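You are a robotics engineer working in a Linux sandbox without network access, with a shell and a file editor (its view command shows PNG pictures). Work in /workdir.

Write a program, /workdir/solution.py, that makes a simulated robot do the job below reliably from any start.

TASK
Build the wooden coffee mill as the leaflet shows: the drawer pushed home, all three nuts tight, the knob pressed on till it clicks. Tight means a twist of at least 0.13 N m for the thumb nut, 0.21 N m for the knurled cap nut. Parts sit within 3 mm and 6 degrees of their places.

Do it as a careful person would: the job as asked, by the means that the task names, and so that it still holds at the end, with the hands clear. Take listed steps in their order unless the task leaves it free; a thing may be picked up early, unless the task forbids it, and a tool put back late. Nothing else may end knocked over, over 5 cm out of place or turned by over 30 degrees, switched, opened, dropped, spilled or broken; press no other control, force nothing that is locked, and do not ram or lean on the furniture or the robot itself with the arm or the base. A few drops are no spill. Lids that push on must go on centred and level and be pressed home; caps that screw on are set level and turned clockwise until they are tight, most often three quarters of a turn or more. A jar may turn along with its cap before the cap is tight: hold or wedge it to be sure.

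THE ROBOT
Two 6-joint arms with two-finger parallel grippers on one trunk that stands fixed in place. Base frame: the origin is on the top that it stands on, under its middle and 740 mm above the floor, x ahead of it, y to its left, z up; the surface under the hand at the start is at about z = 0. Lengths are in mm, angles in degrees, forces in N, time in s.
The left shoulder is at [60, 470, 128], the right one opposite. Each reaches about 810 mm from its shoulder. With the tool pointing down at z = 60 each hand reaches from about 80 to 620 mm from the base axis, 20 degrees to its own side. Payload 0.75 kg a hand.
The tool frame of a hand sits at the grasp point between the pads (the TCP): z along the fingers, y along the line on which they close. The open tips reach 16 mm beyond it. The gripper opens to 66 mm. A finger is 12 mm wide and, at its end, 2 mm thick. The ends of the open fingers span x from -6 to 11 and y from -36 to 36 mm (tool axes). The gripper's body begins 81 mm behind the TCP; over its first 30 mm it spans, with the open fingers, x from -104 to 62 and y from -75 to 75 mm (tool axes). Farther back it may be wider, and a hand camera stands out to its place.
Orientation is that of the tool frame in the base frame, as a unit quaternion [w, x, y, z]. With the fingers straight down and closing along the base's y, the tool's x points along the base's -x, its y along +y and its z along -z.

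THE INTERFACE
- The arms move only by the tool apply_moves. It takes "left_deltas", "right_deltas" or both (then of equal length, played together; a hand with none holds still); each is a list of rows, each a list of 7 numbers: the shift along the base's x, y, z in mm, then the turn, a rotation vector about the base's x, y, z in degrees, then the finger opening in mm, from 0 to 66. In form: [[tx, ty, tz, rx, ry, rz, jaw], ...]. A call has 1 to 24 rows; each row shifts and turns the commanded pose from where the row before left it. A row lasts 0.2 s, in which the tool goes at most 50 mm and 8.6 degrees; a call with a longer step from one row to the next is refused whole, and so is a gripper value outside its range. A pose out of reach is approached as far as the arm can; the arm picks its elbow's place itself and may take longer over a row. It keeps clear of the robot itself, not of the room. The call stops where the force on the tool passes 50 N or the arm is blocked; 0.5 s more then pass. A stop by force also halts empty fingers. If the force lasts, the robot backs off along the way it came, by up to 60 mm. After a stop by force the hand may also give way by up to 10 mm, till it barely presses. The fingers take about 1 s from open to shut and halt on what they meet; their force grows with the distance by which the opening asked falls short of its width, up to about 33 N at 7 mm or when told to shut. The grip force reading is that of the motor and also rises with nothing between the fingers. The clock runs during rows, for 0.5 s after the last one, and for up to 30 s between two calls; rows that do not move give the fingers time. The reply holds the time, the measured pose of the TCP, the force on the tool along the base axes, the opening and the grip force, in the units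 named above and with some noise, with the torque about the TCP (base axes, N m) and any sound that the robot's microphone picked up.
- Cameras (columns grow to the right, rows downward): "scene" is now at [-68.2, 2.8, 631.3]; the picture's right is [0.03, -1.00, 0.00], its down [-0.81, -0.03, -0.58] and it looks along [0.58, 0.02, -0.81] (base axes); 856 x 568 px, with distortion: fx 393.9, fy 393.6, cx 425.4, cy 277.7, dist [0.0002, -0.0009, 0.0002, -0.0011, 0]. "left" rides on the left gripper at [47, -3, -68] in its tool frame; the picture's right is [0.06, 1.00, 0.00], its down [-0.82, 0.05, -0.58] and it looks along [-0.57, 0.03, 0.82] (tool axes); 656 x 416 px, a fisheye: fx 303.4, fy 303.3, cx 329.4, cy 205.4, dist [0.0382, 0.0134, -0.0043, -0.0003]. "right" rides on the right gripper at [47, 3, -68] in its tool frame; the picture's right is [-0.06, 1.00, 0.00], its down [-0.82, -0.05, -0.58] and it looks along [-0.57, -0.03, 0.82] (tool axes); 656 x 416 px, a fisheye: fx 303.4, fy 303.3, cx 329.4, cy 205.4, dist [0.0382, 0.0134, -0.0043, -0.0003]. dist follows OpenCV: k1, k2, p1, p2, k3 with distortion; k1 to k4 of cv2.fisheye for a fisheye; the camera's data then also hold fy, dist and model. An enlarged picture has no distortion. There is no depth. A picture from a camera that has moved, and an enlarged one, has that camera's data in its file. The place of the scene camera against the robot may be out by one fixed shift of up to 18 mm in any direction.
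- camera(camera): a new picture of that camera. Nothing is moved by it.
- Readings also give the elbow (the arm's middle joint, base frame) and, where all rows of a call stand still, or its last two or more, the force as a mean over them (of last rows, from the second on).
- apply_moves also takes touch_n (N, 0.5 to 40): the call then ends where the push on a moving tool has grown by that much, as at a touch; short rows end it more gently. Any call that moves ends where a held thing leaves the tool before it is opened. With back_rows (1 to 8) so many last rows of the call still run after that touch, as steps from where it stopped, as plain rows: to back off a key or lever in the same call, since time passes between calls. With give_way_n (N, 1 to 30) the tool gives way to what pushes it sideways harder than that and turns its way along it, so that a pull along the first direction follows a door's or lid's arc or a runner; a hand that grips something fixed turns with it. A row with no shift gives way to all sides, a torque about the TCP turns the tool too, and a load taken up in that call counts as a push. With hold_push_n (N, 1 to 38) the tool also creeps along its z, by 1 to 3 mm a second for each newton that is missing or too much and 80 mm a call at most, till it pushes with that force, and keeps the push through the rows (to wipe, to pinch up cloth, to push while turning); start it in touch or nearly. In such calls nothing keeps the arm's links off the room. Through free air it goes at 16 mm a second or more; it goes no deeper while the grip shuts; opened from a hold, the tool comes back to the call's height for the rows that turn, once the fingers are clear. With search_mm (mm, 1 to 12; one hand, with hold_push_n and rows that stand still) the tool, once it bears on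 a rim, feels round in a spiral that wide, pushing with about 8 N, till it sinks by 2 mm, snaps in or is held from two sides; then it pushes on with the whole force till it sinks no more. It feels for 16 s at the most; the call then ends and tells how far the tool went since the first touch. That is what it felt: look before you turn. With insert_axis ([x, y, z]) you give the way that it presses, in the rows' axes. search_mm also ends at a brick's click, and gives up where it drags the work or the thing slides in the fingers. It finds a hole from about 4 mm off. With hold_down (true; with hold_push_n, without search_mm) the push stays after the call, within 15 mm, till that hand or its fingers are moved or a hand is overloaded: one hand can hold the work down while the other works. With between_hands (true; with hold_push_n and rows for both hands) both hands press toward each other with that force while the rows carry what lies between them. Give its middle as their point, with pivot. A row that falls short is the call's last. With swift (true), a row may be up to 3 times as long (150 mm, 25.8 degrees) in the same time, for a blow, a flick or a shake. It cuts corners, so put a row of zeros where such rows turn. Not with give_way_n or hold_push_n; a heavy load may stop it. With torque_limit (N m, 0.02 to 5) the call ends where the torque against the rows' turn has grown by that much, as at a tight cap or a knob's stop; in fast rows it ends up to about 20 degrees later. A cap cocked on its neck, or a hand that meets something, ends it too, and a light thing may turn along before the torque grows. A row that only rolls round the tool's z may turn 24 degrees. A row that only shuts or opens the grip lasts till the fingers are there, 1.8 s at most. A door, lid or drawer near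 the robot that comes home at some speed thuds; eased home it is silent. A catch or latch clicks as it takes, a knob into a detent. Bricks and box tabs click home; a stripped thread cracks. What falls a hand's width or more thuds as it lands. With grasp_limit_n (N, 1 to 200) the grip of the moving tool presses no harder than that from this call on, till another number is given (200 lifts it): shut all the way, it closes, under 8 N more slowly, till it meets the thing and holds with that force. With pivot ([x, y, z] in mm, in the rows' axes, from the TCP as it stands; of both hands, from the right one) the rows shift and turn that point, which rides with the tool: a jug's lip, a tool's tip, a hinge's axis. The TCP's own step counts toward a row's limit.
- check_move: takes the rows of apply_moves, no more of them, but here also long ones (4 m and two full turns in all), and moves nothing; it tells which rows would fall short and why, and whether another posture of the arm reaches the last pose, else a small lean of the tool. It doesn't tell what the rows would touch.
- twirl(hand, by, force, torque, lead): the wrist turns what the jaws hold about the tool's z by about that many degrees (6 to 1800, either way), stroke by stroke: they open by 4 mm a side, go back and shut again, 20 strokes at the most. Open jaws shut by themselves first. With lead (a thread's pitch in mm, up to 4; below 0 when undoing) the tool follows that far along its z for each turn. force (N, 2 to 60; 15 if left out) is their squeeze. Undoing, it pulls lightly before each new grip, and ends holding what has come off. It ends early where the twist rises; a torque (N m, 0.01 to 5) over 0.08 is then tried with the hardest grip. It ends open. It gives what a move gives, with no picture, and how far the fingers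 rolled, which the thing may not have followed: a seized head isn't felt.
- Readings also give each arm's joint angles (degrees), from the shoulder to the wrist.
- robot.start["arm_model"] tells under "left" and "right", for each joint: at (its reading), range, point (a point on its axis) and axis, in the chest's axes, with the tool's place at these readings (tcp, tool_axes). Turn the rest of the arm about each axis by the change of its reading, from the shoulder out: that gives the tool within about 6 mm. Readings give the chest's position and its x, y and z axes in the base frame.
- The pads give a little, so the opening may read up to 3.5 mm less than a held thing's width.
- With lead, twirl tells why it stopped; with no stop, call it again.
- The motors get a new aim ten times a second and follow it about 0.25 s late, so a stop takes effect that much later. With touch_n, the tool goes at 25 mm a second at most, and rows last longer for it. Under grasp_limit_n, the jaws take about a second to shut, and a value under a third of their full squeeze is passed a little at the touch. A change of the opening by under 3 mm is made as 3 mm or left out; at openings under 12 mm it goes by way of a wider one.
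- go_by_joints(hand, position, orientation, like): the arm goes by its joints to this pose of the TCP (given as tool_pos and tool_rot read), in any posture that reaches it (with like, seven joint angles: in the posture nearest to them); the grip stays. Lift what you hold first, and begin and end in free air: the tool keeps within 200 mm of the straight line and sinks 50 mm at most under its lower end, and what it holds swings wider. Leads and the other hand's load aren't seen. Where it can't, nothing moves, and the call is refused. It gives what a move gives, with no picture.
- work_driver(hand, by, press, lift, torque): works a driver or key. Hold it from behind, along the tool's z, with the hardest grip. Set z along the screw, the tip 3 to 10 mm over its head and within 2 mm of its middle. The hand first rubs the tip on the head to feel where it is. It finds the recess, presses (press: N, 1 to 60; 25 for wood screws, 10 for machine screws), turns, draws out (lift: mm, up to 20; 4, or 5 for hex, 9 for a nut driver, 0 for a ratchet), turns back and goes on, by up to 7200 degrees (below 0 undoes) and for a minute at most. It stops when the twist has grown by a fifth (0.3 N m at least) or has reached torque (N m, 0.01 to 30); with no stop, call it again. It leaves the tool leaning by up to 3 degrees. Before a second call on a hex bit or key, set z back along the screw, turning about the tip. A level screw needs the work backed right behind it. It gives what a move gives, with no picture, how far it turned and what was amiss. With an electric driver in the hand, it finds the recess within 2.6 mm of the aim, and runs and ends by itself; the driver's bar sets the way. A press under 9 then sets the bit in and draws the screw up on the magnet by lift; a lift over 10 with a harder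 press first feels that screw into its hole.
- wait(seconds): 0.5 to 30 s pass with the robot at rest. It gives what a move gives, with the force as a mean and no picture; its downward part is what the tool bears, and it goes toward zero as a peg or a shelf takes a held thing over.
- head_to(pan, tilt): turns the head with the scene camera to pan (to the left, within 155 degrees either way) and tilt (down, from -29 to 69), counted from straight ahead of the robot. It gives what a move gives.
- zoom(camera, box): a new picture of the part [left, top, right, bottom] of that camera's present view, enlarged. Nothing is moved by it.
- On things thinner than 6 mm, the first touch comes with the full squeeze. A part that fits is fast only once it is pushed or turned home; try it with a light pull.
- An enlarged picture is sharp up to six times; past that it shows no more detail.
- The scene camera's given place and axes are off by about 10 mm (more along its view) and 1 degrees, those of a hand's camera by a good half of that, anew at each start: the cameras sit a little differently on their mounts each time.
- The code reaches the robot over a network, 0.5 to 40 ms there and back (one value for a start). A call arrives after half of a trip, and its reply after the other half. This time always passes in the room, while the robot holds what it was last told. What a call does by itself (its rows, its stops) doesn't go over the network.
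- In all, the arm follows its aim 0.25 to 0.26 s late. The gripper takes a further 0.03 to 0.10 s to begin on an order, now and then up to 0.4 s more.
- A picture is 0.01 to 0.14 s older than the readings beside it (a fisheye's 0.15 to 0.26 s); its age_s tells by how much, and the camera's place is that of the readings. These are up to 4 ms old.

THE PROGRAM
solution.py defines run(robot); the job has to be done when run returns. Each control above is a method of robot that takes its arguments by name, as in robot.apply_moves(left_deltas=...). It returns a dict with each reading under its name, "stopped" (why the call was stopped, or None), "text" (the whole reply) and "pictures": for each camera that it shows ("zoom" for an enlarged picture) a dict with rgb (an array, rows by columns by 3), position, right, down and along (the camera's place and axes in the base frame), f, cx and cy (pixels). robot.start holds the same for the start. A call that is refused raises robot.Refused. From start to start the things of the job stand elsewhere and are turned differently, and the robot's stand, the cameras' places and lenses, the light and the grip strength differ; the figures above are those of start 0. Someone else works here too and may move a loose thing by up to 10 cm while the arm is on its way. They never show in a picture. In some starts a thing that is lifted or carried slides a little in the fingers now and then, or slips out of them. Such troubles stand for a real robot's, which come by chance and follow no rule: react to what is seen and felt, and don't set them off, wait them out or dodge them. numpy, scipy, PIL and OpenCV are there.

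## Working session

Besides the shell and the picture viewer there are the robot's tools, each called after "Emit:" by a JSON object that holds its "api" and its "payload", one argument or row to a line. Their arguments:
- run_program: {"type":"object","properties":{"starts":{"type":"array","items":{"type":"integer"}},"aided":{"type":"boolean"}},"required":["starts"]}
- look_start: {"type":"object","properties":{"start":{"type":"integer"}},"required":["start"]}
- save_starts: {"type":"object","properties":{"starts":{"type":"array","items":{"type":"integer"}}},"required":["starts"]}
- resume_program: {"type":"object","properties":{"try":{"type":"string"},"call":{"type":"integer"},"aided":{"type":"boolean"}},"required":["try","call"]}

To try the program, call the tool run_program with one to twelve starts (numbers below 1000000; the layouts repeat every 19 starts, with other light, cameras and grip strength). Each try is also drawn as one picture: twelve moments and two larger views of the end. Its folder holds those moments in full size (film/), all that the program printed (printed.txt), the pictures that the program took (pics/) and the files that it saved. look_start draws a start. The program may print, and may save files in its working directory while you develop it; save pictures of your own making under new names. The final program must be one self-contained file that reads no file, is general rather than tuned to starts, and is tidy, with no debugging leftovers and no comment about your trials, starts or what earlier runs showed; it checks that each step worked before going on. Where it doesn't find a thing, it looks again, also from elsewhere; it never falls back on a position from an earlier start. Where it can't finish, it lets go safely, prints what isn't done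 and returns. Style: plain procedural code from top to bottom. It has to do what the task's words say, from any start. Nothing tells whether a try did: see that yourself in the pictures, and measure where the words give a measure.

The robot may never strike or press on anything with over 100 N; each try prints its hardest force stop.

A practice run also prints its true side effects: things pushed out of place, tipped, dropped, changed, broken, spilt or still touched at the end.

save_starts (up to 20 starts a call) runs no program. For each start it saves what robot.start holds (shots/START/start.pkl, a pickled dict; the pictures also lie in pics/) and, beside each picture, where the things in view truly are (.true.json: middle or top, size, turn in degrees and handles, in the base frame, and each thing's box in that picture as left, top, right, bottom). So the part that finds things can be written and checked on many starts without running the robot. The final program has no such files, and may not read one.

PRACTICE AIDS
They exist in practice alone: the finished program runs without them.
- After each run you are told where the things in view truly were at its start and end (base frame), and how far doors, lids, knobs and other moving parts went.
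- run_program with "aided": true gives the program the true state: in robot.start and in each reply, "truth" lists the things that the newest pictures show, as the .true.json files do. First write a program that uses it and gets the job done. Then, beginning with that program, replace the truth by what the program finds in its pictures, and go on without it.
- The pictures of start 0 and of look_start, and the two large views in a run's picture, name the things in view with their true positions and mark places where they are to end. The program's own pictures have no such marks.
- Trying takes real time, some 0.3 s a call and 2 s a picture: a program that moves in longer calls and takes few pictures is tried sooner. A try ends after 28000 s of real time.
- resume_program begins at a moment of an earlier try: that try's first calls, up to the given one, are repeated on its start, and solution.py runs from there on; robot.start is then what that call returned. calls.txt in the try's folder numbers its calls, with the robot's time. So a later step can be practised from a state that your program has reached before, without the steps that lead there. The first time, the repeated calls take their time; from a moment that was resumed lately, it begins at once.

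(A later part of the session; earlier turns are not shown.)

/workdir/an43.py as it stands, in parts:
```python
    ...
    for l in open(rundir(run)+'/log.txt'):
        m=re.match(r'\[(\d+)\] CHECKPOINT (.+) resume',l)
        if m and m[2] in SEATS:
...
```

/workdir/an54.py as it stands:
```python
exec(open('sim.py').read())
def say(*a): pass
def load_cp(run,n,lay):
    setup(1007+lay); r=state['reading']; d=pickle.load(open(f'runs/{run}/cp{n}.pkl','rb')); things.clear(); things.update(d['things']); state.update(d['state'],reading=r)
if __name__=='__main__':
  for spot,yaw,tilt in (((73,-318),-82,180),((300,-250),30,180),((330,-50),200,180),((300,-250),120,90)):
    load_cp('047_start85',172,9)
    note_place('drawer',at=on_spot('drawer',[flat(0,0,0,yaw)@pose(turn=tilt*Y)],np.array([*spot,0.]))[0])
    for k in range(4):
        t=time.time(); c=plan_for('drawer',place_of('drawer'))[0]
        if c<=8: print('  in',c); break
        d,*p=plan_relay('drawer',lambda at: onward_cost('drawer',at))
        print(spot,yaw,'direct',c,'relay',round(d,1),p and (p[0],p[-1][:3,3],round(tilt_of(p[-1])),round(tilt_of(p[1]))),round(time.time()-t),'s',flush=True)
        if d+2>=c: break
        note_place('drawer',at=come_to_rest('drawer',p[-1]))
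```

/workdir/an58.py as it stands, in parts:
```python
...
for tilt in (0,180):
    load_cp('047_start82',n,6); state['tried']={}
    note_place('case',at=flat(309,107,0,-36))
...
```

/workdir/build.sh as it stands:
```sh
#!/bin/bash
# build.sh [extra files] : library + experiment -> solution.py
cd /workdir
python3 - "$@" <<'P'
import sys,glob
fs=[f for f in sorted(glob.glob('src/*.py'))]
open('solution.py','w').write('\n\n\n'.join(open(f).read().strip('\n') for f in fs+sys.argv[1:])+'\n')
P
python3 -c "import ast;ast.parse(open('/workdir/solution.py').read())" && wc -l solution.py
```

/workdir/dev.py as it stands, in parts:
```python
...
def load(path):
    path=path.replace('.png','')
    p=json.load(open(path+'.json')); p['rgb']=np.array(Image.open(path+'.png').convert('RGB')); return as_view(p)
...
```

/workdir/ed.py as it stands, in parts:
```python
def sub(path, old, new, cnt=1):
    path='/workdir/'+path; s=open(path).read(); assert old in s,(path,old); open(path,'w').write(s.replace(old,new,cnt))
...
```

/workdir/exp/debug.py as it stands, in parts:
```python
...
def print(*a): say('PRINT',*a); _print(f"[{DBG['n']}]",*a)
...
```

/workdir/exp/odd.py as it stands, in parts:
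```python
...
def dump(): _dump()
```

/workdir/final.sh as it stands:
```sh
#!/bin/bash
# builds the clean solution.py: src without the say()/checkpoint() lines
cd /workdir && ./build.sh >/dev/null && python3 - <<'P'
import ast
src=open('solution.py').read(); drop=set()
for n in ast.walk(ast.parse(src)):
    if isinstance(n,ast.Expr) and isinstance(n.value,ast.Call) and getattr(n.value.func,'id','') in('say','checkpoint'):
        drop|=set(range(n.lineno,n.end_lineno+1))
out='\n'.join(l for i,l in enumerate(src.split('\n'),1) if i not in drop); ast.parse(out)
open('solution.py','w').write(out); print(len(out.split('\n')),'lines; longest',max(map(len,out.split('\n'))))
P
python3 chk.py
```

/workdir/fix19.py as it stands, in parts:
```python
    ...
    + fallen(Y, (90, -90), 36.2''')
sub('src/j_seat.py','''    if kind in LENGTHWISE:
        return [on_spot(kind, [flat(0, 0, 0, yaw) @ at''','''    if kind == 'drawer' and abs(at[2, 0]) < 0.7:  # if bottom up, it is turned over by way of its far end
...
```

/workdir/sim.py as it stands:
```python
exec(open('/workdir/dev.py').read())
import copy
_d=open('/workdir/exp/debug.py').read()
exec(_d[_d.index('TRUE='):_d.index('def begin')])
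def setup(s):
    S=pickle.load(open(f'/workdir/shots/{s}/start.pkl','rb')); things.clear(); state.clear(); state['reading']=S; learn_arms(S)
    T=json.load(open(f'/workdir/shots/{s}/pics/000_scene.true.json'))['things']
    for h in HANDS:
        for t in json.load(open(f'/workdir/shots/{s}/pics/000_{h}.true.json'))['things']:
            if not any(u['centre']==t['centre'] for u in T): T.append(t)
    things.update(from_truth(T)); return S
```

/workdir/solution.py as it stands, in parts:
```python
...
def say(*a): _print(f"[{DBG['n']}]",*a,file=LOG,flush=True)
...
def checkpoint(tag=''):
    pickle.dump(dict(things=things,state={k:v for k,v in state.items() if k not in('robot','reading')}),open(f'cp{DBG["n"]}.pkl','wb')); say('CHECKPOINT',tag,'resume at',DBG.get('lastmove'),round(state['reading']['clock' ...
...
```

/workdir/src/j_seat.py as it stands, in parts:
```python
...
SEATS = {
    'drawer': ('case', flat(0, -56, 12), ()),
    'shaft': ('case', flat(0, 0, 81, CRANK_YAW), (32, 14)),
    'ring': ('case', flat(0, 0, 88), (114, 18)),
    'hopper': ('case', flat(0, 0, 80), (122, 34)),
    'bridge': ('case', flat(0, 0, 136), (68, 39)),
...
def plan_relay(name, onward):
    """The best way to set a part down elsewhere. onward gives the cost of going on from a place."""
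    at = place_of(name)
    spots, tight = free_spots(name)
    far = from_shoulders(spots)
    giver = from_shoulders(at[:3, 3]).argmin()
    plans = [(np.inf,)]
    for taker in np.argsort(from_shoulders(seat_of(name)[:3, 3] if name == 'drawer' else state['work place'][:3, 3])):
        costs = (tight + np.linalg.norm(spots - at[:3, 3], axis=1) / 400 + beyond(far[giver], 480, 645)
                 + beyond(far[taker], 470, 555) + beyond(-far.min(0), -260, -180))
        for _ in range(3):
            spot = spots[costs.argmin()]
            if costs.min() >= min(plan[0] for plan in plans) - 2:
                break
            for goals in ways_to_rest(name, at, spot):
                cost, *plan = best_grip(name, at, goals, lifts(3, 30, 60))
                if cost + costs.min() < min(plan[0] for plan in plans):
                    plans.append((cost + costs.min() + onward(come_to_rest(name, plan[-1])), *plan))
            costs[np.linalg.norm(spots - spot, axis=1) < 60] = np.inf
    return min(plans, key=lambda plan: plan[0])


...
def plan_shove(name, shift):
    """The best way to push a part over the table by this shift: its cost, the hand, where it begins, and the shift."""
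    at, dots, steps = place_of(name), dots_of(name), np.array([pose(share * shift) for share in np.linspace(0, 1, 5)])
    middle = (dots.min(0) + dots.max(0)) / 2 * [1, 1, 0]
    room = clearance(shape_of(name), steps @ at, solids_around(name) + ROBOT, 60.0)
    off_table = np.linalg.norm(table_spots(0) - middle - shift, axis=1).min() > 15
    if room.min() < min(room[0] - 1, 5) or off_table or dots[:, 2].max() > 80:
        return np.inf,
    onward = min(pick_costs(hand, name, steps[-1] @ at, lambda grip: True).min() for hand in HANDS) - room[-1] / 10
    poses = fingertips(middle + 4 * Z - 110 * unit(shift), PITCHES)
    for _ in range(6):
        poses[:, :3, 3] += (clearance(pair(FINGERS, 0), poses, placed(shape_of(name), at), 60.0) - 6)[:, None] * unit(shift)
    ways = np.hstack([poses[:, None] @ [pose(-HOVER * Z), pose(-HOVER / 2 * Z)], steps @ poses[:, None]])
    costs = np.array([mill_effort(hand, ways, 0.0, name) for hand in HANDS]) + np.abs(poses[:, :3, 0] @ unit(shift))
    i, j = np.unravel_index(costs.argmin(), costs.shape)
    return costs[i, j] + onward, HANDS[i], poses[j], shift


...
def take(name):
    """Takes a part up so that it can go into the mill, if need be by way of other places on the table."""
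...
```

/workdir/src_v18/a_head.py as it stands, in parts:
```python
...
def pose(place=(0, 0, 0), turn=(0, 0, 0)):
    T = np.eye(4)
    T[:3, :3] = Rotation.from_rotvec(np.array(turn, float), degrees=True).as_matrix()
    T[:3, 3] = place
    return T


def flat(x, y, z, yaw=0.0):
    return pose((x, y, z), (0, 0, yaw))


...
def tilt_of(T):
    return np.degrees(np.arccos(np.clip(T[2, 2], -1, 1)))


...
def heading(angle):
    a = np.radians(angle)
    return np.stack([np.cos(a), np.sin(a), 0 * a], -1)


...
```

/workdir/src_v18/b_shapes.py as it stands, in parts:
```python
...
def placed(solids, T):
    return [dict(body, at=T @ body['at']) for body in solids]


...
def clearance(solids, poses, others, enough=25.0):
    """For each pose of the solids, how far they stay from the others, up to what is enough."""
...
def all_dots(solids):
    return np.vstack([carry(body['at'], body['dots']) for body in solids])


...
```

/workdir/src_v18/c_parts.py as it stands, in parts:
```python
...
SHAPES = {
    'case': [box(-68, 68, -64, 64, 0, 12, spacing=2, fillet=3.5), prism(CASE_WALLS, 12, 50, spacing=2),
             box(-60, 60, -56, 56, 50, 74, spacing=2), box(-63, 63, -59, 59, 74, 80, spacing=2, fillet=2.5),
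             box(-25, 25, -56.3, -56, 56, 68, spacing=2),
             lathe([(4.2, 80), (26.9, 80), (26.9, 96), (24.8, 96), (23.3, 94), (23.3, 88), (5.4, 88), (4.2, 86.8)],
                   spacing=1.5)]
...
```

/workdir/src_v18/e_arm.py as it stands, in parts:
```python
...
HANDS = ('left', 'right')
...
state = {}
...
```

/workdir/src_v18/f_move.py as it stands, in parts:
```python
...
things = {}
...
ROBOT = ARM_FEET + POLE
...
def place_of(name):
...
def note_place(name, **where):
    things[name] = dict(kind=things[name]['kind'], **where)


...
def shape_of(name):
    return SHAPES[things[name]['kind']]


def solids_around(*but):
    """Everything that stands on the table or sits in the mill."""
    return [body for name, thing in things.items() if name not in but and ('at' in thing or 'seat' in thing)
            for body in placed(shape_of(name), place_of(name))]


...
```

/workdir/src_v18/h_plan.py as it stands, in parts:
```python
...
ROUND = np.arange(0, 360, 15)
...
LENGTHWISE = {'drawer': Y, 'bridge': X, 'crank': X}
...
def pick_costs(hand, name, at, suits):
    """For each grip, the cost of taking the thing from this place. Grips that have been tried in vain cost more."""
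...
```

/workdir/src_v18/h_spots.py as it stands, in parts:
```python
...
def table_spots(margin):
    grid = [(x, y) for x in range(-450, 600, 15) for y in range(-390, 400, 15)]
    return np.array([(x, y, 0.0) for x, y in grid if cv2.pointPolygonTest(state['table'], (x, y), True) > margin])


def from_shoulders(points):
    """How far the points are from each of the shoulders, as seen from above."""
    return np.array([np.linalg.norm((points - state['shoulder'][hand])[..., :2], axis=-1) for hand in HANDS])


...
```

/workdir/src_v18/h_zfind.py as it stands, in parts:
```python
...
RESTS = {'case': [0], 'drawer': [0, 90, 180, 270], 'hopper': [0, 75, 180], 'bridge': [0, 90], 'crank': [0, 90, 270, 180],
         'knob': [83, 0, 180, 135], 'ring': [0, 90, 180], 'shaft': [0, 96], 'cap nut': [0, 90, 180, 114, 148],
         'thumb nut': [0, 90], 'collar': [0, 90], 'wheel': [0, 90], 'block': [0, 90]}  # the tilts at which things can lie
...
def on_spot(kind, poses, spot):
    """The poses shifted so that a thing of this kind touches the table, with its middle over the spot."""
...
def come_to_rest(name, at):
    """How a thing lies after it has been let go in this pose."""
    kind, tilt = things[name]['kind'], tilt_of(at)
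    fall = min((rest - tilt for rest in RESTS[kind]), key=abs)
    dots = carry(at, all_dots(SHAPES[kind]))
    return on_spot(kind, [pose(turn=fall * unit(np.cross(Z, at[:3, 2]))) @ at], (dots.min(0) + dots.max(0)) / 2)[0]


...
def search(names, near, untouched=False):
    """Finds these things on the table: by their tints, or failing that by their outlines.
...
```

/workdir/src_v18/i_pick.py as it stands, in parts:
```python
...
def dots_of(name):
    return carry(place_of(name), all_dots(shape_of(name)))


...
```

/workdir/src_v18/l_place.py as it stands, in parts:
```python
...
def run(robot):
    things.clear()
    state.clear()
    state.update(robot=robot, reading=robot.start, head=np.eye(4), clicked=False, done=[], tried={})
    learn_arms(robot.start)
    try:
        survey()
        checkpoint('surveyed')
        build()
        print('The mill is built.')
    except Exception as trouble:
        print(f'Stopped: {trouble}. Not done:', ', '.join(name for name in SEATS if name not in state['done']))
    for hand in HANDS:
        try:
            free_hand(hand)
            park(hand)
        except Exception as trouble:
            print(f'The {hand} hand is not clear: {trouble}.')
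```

```bash
cd /workdir && cat > an59.py <<'P'
__name__='x'
exec(open('an54.py').read())
import re
rng=np.random.default_rng(int(sys.argv[1]))
LOGS=[]
def see_lugs(): pass
def relay(name,hand,grip,width,goal):
    note_place(name,at=come_to_rest(name,goal)); LOGS.append(f'relay{round(tilt_of(place_of(name)))}')
def pick(hand,name,grip,width,goal): return goal
def park(h): pass
def travel(*a): pass
def creep(hand,T,d,*a):
    if len(a)==2: LOGS.append('shove')
    return 0
def back_off(*a): pass
def trial(run,name,tilt=None,spot=None,case=None):
    names=list(SEATS); before=(['surveyed']+names)[names.index(name)]
    if name=='drawer': before='surveyed'
    n=int(re.search(r'\[(\d+)\] CHECKPOINT '+before+' resume',open(f'runs/{run}/log.txt').read()).group(1))
    load_cp(run,n,int(run.split('start')[1])%19); state['tried']={}
    if case is not None: note_place('case',at=case)
    state['work place']=place_of('case')
    kind=things[name]['kind']; home=place_of(name)[:3,3]*[1,1,0]
    if tilt is None: tilt=rng.choice(RESTS[kind])
    for _ in range(200):
        s=spot if spot is not None else home+rng.uniform(0,1)**2*(place_of('case')[:3,3]-home)+np.r_[rng.normal(0,35,2),0]
        at=on_spot(kind,[flat(0,0,0,rng.uniform(0,360))@pose(turn=tilt*LENGTHWISE.get(kind,Y))],np.array(s))[0]
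        if clearance(shape_of(name),at[None],solids_around(name)+ROBOT,10.)[0]>0.5: break
    note_place(name,at=at); LOGS.clear(); t=time.time(); ok=False
    for k in range(4):
        n0=len(LOGS)
        try: take(name); ok=True; break
        except Failed:
            if len(LOGS)==n0: break
    print('OK  ' if ok else 'FAIL',run,name,tilt,np.round(at[:2,3]),'room %.0f'%clearance(shape_of(name),at[None],solids_around(name)+ROBOT,60.)[0],' '.join(LOGS),round(time.time()-t),'s',flush=True)
    if not ok: pickle.dump((run,n,name,at),open(f'/tmp/fail_{sys.argv[1]}_{int(time.time())}.pkl','wb'))
if sys.argv[1]=='0': trial('047_start82','ring',180,(444,114,0.),flat(309,107,0,-36))
t0=time.time()
while time.time()-t0<float(sys.argv[2]):
    trial('047_start%d'%rng.choice([81,82,83,84,86,87,88,90,92,94,96]),str(rng.choice(sys.argv[3:] or list(SEATS)[1:])))
P
(OMP_NUM_THREADS=1 python3 an59.py 0 500 > /tmp/a0.txt 2>&1 &) ; OMP_NUM_THREADS=1 timeout 570 python3 an59.py 1 500 > /tmp/a1.txt 2>&1; cat /tmp/a0.txt /tmp/a1.txt | cut -c1-150
```

```text
OK   047_start82 ring 180 [444. 114.] room 18 relay180 relay90 relay0 62 s
OK   047_start87 hopper 0 [502. 334.] room 60  0 s
OK   047_start81 knob 180 [ 226. -224.] room 60 relay83 11 s
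OK   047_start86 cap nut 180 [ 299. -169.] room 60 relay90 relay0 44 s
OK   047_start81 shaft 0 [343.  34.] room 44  0 s
OK   047_start87 wheel 0 [ 230. -110.] room 33  0 s
OK   047_start88 knob 180 [298. -70.] room 60 relay83 20 s
OK   047_start94 thumb nut 2 0 [427. 169.] room 43  0 s
OK   047_start84 wheel 90 [153.  66.] room 9 relay90 10 s
OK   047_start84 cap nut 90 [ -8. 264.] room 32 relay90 relay0 56 s
OK   047_start83 bridge 0 [150. 130.] room 19  0 s
OK   047_start88 thumb nut 1 90 [ -6. 122.] room 50 relay90 relay0 32 s
OK   047_start83 cap nut 0 [155.  41.] room 44  0 s
OK   047_start83 crank 0 [ 278. -209.] room 60  0 s
OK   047_start86 crank 270 [ 261. -199.] room 60 relay0 1 s
OK   047_start82 crank 0 [192.  10.] room 41  0 s
OK   047_start87 crank 90 [ 222. -376.] room 60 relay0 1 s
OK   047_start92 bridge 90 [ 97. 144.] room 55 relay0 2 s
OK   047_start88 thumb nut 1 0 [129.  99.] room 3 relay0 2 s
OK   047_start81 collar 0 [ 116. -102.] room 15  0 s
FAIL 047_start88 ring 0 [90. 94.] room 8  13 s
OK   047_start87 knob 180 [141. 252.] room 60 relay83 14 s
OK   047_start92 ring 90 [205.  75.] room 6 shove relay0 25 s
OK   047_start88 knob 135 [308. -57.] room 60 relay83 7 s
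OK   047_start92 collar 90 [323. -65.] room 59 relay90 7 s
FAIL 047_start84 shaft 96 [-96.  95.] room 17  8 s
OK   047_start96 thumb nut 2 90 [127. 189.] room 60 relay0 21 s
OK   047_start90 collar 90 [ 175. -221.] room 60  0 s
OK   047_start88 knob 135 [ 370. -111.] room 60 relay83 6 s
OK   047_start84 ring 90 [-11. 147.] room 30  17 s
OK   047_start81 shaft 0 [275.  54.] room 9  0 s
OK   047_start92 thumb nut 2 90 [454. 304.] room 11 relay90 relay0 29 s
OK   047_start92 knob 0 [ 326. -174.] room 60  0 s
OK   047_start81 thumb nut 1 0 [313. 153.] room 60  0 s
OK   047_start94 wheel 0 [385.  62.] room 25  0 s
OK   047_start86 crank 90 [ 271. -253.] room 48 relay0 1 s
OK   047_start94 shaft 96 [179. 219.] room 60  4 s
OK   047_start87 crank 270 [ 319. -283.] room 15 relay0 1 s
OK   047_start96 bridge 90 [ 111. -161.] room 15 relay0 1 s
OK   047_start86 thumb nut 2 0 [168.  94.] room 27 relay0 3 s
OK   047_start86 bridge 90 [164. 132.] room 15 relay0 2 s
FAIL 047_start83 crank 270 [ 312. -114.] room 1  6 s
OK   047_start96 bridge 0 [ 236. -252.] room 31  0 s
OK   047_start88 knob 0 [ 367. -117.] room 60  0 s
OK   047_start83 hopper 180 [320. 247.] room 22 relay75 12 s
OK   047_start82 wheel 0 [319. -39.] room 5 relay0 4 s
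OK   047_start90 ring 90 [175. 221.] room 21  0 s
OK   047_start84 collar 90 [227. 465.] room 60  0 s
OK   047_start90 bridge 0 [ -4. 248.] room 56  0 s
OK   047_start94 hopper 0 [318. 424.] room 37  0 s
OK   047_start81 knob 83 [ 268. -244.] room 60  0 s
OK   047_start86 wheel 0 [332. 114.] room 32  0 s
OK   047_start90 cap nut 0 [ 296. -243.] room 60 relay0 1 s
OK   047_start81 cap nut 114 [ 240. -135.] room 60 relay90 relay0 47 s
OK   047_start86 ring 0 [292.   4.] room 19  0 s
FAIL 047_start96 hopper 75 [452. 285.] room 49  1 s
OK   047_start96 cap nut 90 [ 114. -111.] room 24 shove relay0 27 s
OK   047_start87 thumb nut 2 90 [388.  69.] room 13 shove relay90 relay0 27 s
OK   047_start96 bridge 90 [ 186. -185.] room 8 relay0 2 s
OK   047_start82 thumb nut 1 90 [245. 232.] room 28 relay90 relay0 50 s
OK   047_start82 shaft 0 [445. -63.] room 25  0 s
OK   047_start84 thumb nut 2 90 [198. -54.] room 60 relay0 23 s
OK   047_start84 thumb nut 2 90 [180.  -2.] room 44 relay90 relay0 52 s
OK   047_start94 thumb nut 2 0 [493. 180.] room 36  0 s
OK   047_start81 cap nut 0 [238. -66.] room 31 relay0 3 s
OK   047_start90 cap nut 148 [ 301. -167.] room 60 relay90 relay0 36 s
OK   047_start94 hopper 180 [314. 278.] room 41 relay75 21 s
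OK   047_start94 cap nut 90 [275.   7.] room 18 relay90 relay0 40 s
OK   047_start81 shaft 96 [387. -82.] room 49  4 s
FAIL 047_start88 thumb nut 1 90 [85. 35.] room 3  8 s
OK   047_start82 ring 90 [425. 259.] room 24 relay90 36 s
OK   047_start82 wheel 90 [ 366. -150.] room 52  0 s
OK   047_start82 hopper 75 [388. 320.] room 60  0 s
OK   047_start82 bridge 90 [183. 301.] room 23 relay0 2 s
OK   047_start84 hopper 0 [ 151. -191.] room 14  0 s
FAIL 047_start92 thumb nut 2 90 [559. 311.] room 49  2 s
OK   047_start82 knob 83 [313. -12.] room 12  0 s
OK   047_start92 wheel 90 [ 317. -173.] room 20  8 s
OK   047_start87 shaft 96 [306. -63.] room 5 relay96 8 s
OK   047_start88 knob 135 [298.   6.] room 27 relay83 7 s
OK   047_start84 thumb nut 1 0 [317.  88.] room 60  0 s
OK   047_start83 crank 270 [ 337. -198.] room 34 relay0 1 s
OK   047_start88 thumb nut 2 0 [149. 213.] room 60  0 s
OK   047_start82 thumb nut 1 90 [348. 278.] room 60 relay90 relay0 51 s
OK   047_start92 hopper 0 [234.  81.] room 6  1 s
OK   047_start84 thumb nut 2 90 [135. -70.] room 60 relay0 24 s
OK   047_start92 bridge 90 [119. 172.] room 60 relay0 2 s
OK   047_start90 thumb nut 2 90 [120. 194.] room 3 shove relay0 27 s
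OK   047_start82 knob 135 [257. -74.] room 60 relay83 6 s
FAIL 047_start92 bridge 90 [126.  58.] room 13  10 s
OK   047_start82 shaft 0 [364.  52.] room 1  2 s
OK   047_start84 shaft 0 [-100.   91.] room 23  0 s
OK   047_start83 wheel 0 [166.   2.] room 1  5 s
OK   047_start87 bridge 0 [316. 185.] room 48  0 s
OK   047_start94 knob 83 [ 336. -251.] room 60  0 s
OK   047_start87 collar 0 [222. -82.] room 15  0 s
OK   047_start81 hopper 180 [225. 207.] room 47 relay75 24 s
OK   047_start86 shaft 96 [259. 104.] room 27 shove 9 s
OK   047_start82 bridge 0 [230. 296.] room 23  0 s
FAIL 047_start88 thumb nut 1 90 [71. 94.] room 7  12 s
```

```bash
cd /workdir && pgrep -fa an59; ls /tmp/fail_*; cat > an60.py <<'P'
__name__='x'
exec(open('an54.py').read())
import glob
for f in sorted(glob.glob('/tmp/fail_*.pkl')):
    run,n,name,at=pickle.load(open(f,'rb'))
    load_cp(run,n,int(run.split('start')[1])%19); state['tried']={}; state['work place']=place_of('case'); note_place(name,at=at)
    dots=dots_of(name); middle=(dots.min(0)+dots.max(0))/2*[1,1,0]
    near=sorted((round(float(clearance(shape_of(name),at[None],placed(shape_of(o),place_of(o)),80.)[0])),o) for o in things if o!=name)[:2]
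    print(run,name,round(tilt_of(at)),np.round(middle[:2]),'top',round(dots[:,2].max()),near,'robot',round(float(clearance(shape_of(name),at[None],ROBOT,80.)[0])),'far',np.round(from_shoulders(middle)),'pick',[round(float(pick_costs(h,name,at,lambda g:True).min()),1) for h in HANDS])
    why=[]
    for side in ROUND[::2]:
        shift=45*heading(side); steps=np.array([pose(s*shift) for s in np.linspace(0,1,5)])
        room=clearance(shape_of(name),steps@at,solids_around(name)+ROBOT,60.0)
        off=np.linalg.norm(table_spots(0)-middle-shift,axis=1).min()>15
        why.append('R' if room.min()<min(room[0]-1,5) else 'T' if off else 'H' if dots[:,2].max()>80 else 'a' if plan_shove(name,shift)[0]==np.inf else 'ok')
    print('   ',why)
P
python3 an60.py; grep -n "^ROBOT\|^ARM_FEET" -A3 src/*.py
```

```text
/tmp/fail_0_1799136426.pkl
/tmp/fail_0_1799136488.pkl
/tmp/fail_0_1799136580.pkl
/tmp/fail_0_1799136648.pkl
/tmp/fail_0_1799136686.pkl
/tmp/fail_1_1799136435.pkl
/tmp/fail_1_1799136476.pkl
/tmp/fail_1_1799136622.pkl
/tmp/fail_1_1799136675.pkl
047_start88 ring 0 [90. 94.] top 19 [(8, 'cap nut'), (19, 'case')] robot 52 far [377. 565.] pick [inf, inf]
    ['R', 'R', 'a', 'a', 'a', 'R', 'R', 'R', 'R', 'R', 'R', 'R']
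047_start84 shaft 96 [-42.  93.] top 30 [(22, 'case'), (29, 'ring')] robot 17 far [391. 572.] pick [inf, inf]
    ['a', 'R', 'R', 'R', 'R', 'R', 'a', 'a', 'R', 'R', 'R', 'R']
047_start83 crank 90 [ 278. -140.] top 22 [(1, 'case'), (41, 'drawer')] robot 80 far [648. 396.] pick [inf, inf]
    ['a', 'R', 'R', 'R', 'R', 'R', 'R', 'a', 'a', 'a', 'a', 'a']
047_start96 hopper 75 [477. 282.] top 80 [(49, 'thumb nut 1'), (80, 'block')] robot 80 far [457. 860.] pick [inf, inf]
    ['H', 'H', 'H', 'H', 'H', 'H', 'H', 'H', 'H', 'H', 'H', 'H']
047_start86 cap nut 90 [236. -43.] top 24 [(1, 'case'), (1, 'drawer')] robot 80 far [542. 462.] pick [inf, inf]
    ['a', 'a', 'a', 'R', 'R', 'R', 'R', 'R', 'R', 'R', 'a', 'a']
047_start88 thumb nut 1 90 [81. 30.] top 23 [(3, 'case'), (16, 'cap nut')] robot 20 far [441. 500.] pick [inf, inf]
    ['R', 'R', 'R', 'R', 'R', 'R', 'R', 'R', 'R', 'a', 'a', 'R']
047_start92 thumb nut 2 90 [554. 315.] top 23 [(49, 'leaflet'), (80, 'block')] robot 80 far [518. 927.] pick [inf, inf]
    ['T', 'T', 'T', 'T', 'T', 'T', 'a', 'a', 'T', 'T', 'T', 'T']
047_start92 bridge 90 [127.  53.] top 26 [(13, 'case'), (55, 'drawer')] robot 24 far [422. 528.] pick [inf, inf]
    ['R', 'a', 'a', 'a', 'a', 'a', 'R', 'R', 'R', 'R', 'R', 'R']
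047_start88 thumb nut 1 90 [77. 92.] top 23 [(7, 'cap nut'), (42, 'case')] robot 52 far [378. 562.] pick [inf, inf]
    ['a', 'a', 'a', 'a', 'a', 'a', 'R', 'R', 'R', 'R', 'R', 'R']
src/f_move.py:7:ARM_FEET = [body for y in (-470, 470) for body in (
src/f_move.py-8-    prism(polygon([108], 8, 22.5), 0, 24, flat(60, y, 0), spacing=6), box(-140, 0, y - 50, y + 50, 0, 75, spacing=8),
src/f_move.py-9-    lathe([(0, 0), (64, 0), (64, 165), (0, 165)], flat(60, y, 0), spacing=8))]
src/f_move.py-10-POLE = [lathe([(0, 0), (54, 0), (54, 8), (49, 8), (49, 50), (42, 75), (0, 75)], spacing=6),
--
src/f_move.py:12:ROBOT = ARM_FEET + POLE
src/f_move.py-13-SIDE_WALLS = [box(-1000, 1000, 660, 900, 0, 900, at=flat(0, 0, 0, yaw), spacing=200) for yaw in (0, 180)]
src/f_move.py-14-BACK_WALLS = [box(-1200, 1200, 203, 600, 0, 900, at=flat(0, 0, 0, yaw), spacing=200) for yaw in (-3.5, 3.5)]
src/f_move.py-15-
```

```bash
cd /workdir && python3 - <<'P'
from ed import sub
sub('src/j_seat.py',"off_table or dots[:, 2].max() > 80:","off_table or dots[:, 2].max() > 90:")
sub('src/j_seat.py',"""    onward = min(pick_costs(hand, name, steps[-1] @ at, lambda grip: True).min() for hand in HANDS) - room[-1] / 10
""","""    onward = min(pick_costs(hand, name, steps[-1] @ at, lambda grip: True).min(initial=30) for hand in HANDS) - room[-1] / 10
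""")
P
./build.sh exp/debug.py exp/full.py && python3 chk.py && python3 an60.py | grep -A1 hopper; python3 - <<'P'
exec(open('/workdir/dev.py').read())
print({k:round(float(np.ptp(all_dots(SHAPES[k])[:,2]))) for k in SHAPES})
P
rm -rf runs/04[0-9]_*/pics runs/05[01]_*/pics; diff -r src src_v18
```

```text
2794 solution.py
unused ['finger_solids', 'finger_screen', 'Image', 'begin', 'restore', 'again']
047_start96 hopper 75 [477. 282.] top 80 [(49, 'thumb nut 1'), (80, 'block')] robot 80 far [457. 860.] pick [inf, inf]
    ['H', 'H', 'H', 'H', 'H', 'H', 'H', 'H', 'H', 'H', 'H', 'H']
{'case': 156, 'drawer': 40, 'shaft': 111, 'ring': 19, 'hopper': 49, 'bridge': 10, 'thumb nut': 13, 'collar': 13, 'wheel': 9, 'crank': 25, 'cap nut': 19, 'knob': 38, 'block': 16, 'leaflet': 289}
diff -r src/j_seat.py src_v18/j_seat.py
151,152c151
<             + [tipped([yaw - 15, yaw + 15], [tilt] if tilt < 110 else [90, 102]) for yaw in range(0, 360, 60)]
<             + ([tipped([0], [180])] if tilt > 135 else []))
---
>             + [tipped([yaw - 15, yaw + 15], [tilt] if tilt < 110 else [90, 102]) for yaw in range(0, 360, 60)])
200c199
<     if room.min() < min(room[0] - 1, 5) or off_table or dots[:, 2].max() > 90:
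---
>     if room.min() < min(room[0] - 1, 5) or off_table or dots[:, 2].max() > 80:
202c201
<     onward = min(pick_costs(hand, name, steps[-1] @ at, lambda grip: True).min(initial=30) for hand in HANDS) - room[-1] / 10
---
>     onward = min(pick_costs(hand, name, steps[-1] @ at, lambda grip: True).min() for hand in HANDS) - room[-1] / 10
245c244,245
<         shove_clear(name)
---
>         if not can_take(name):
>             shove_clear(name)
```

```bash
cd /workdir && sed -i 's/max()>80/max()>90/' an60.py && python3 an60.py | grep -A1 "hopper\|crank\|ring 0"
```

```text
047_start88 ring 0 [90. 94.] top 19 [(8, 'cap nut'), (19, 'case')] robot 52 far [377. 565.] pick [inf, inf]
    ['R', 'R', 'a', 'a', 'a', 'R', 'R', 'R', 'R', 'R', 'R', 'R']
--
047_start83 crank 90 [ 278. -140.] top 22 [(1, 'case'), (41, 'drawer')] robot 80 far [648. 396.] pick [inf, inf]
    ['a', 'R', 'R', 'R', 'R', 'R', 'R', 'a', 'a', 'a', 'a', 'a']
047_start96 hopper 75 [477. 282.] top 80 [(49, 'thumb nut 1'), (80, 'block')] robot 80 far [457. 860.] pick [inf, inf]
    ['ok', 'ok', 'ok', 'ok', 'ok', 'ok', 'ok', 'ok', 'ok', 'ok', 'ok', 'ok']
```

```bash
cd /workdir && ./final.sh && cp solution.py sol_v19.py && rm -rf src_v19 && cp -r src src_v19 && diff sol_v18.py sol_v19.py | wc -l && grep -c "say(\|checkpoint(\|truth\|open(" solution.py
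```

```text
2636 lines; longest 130
unused ['finger_solids', 'finger_screen', 'run']
18
0
```

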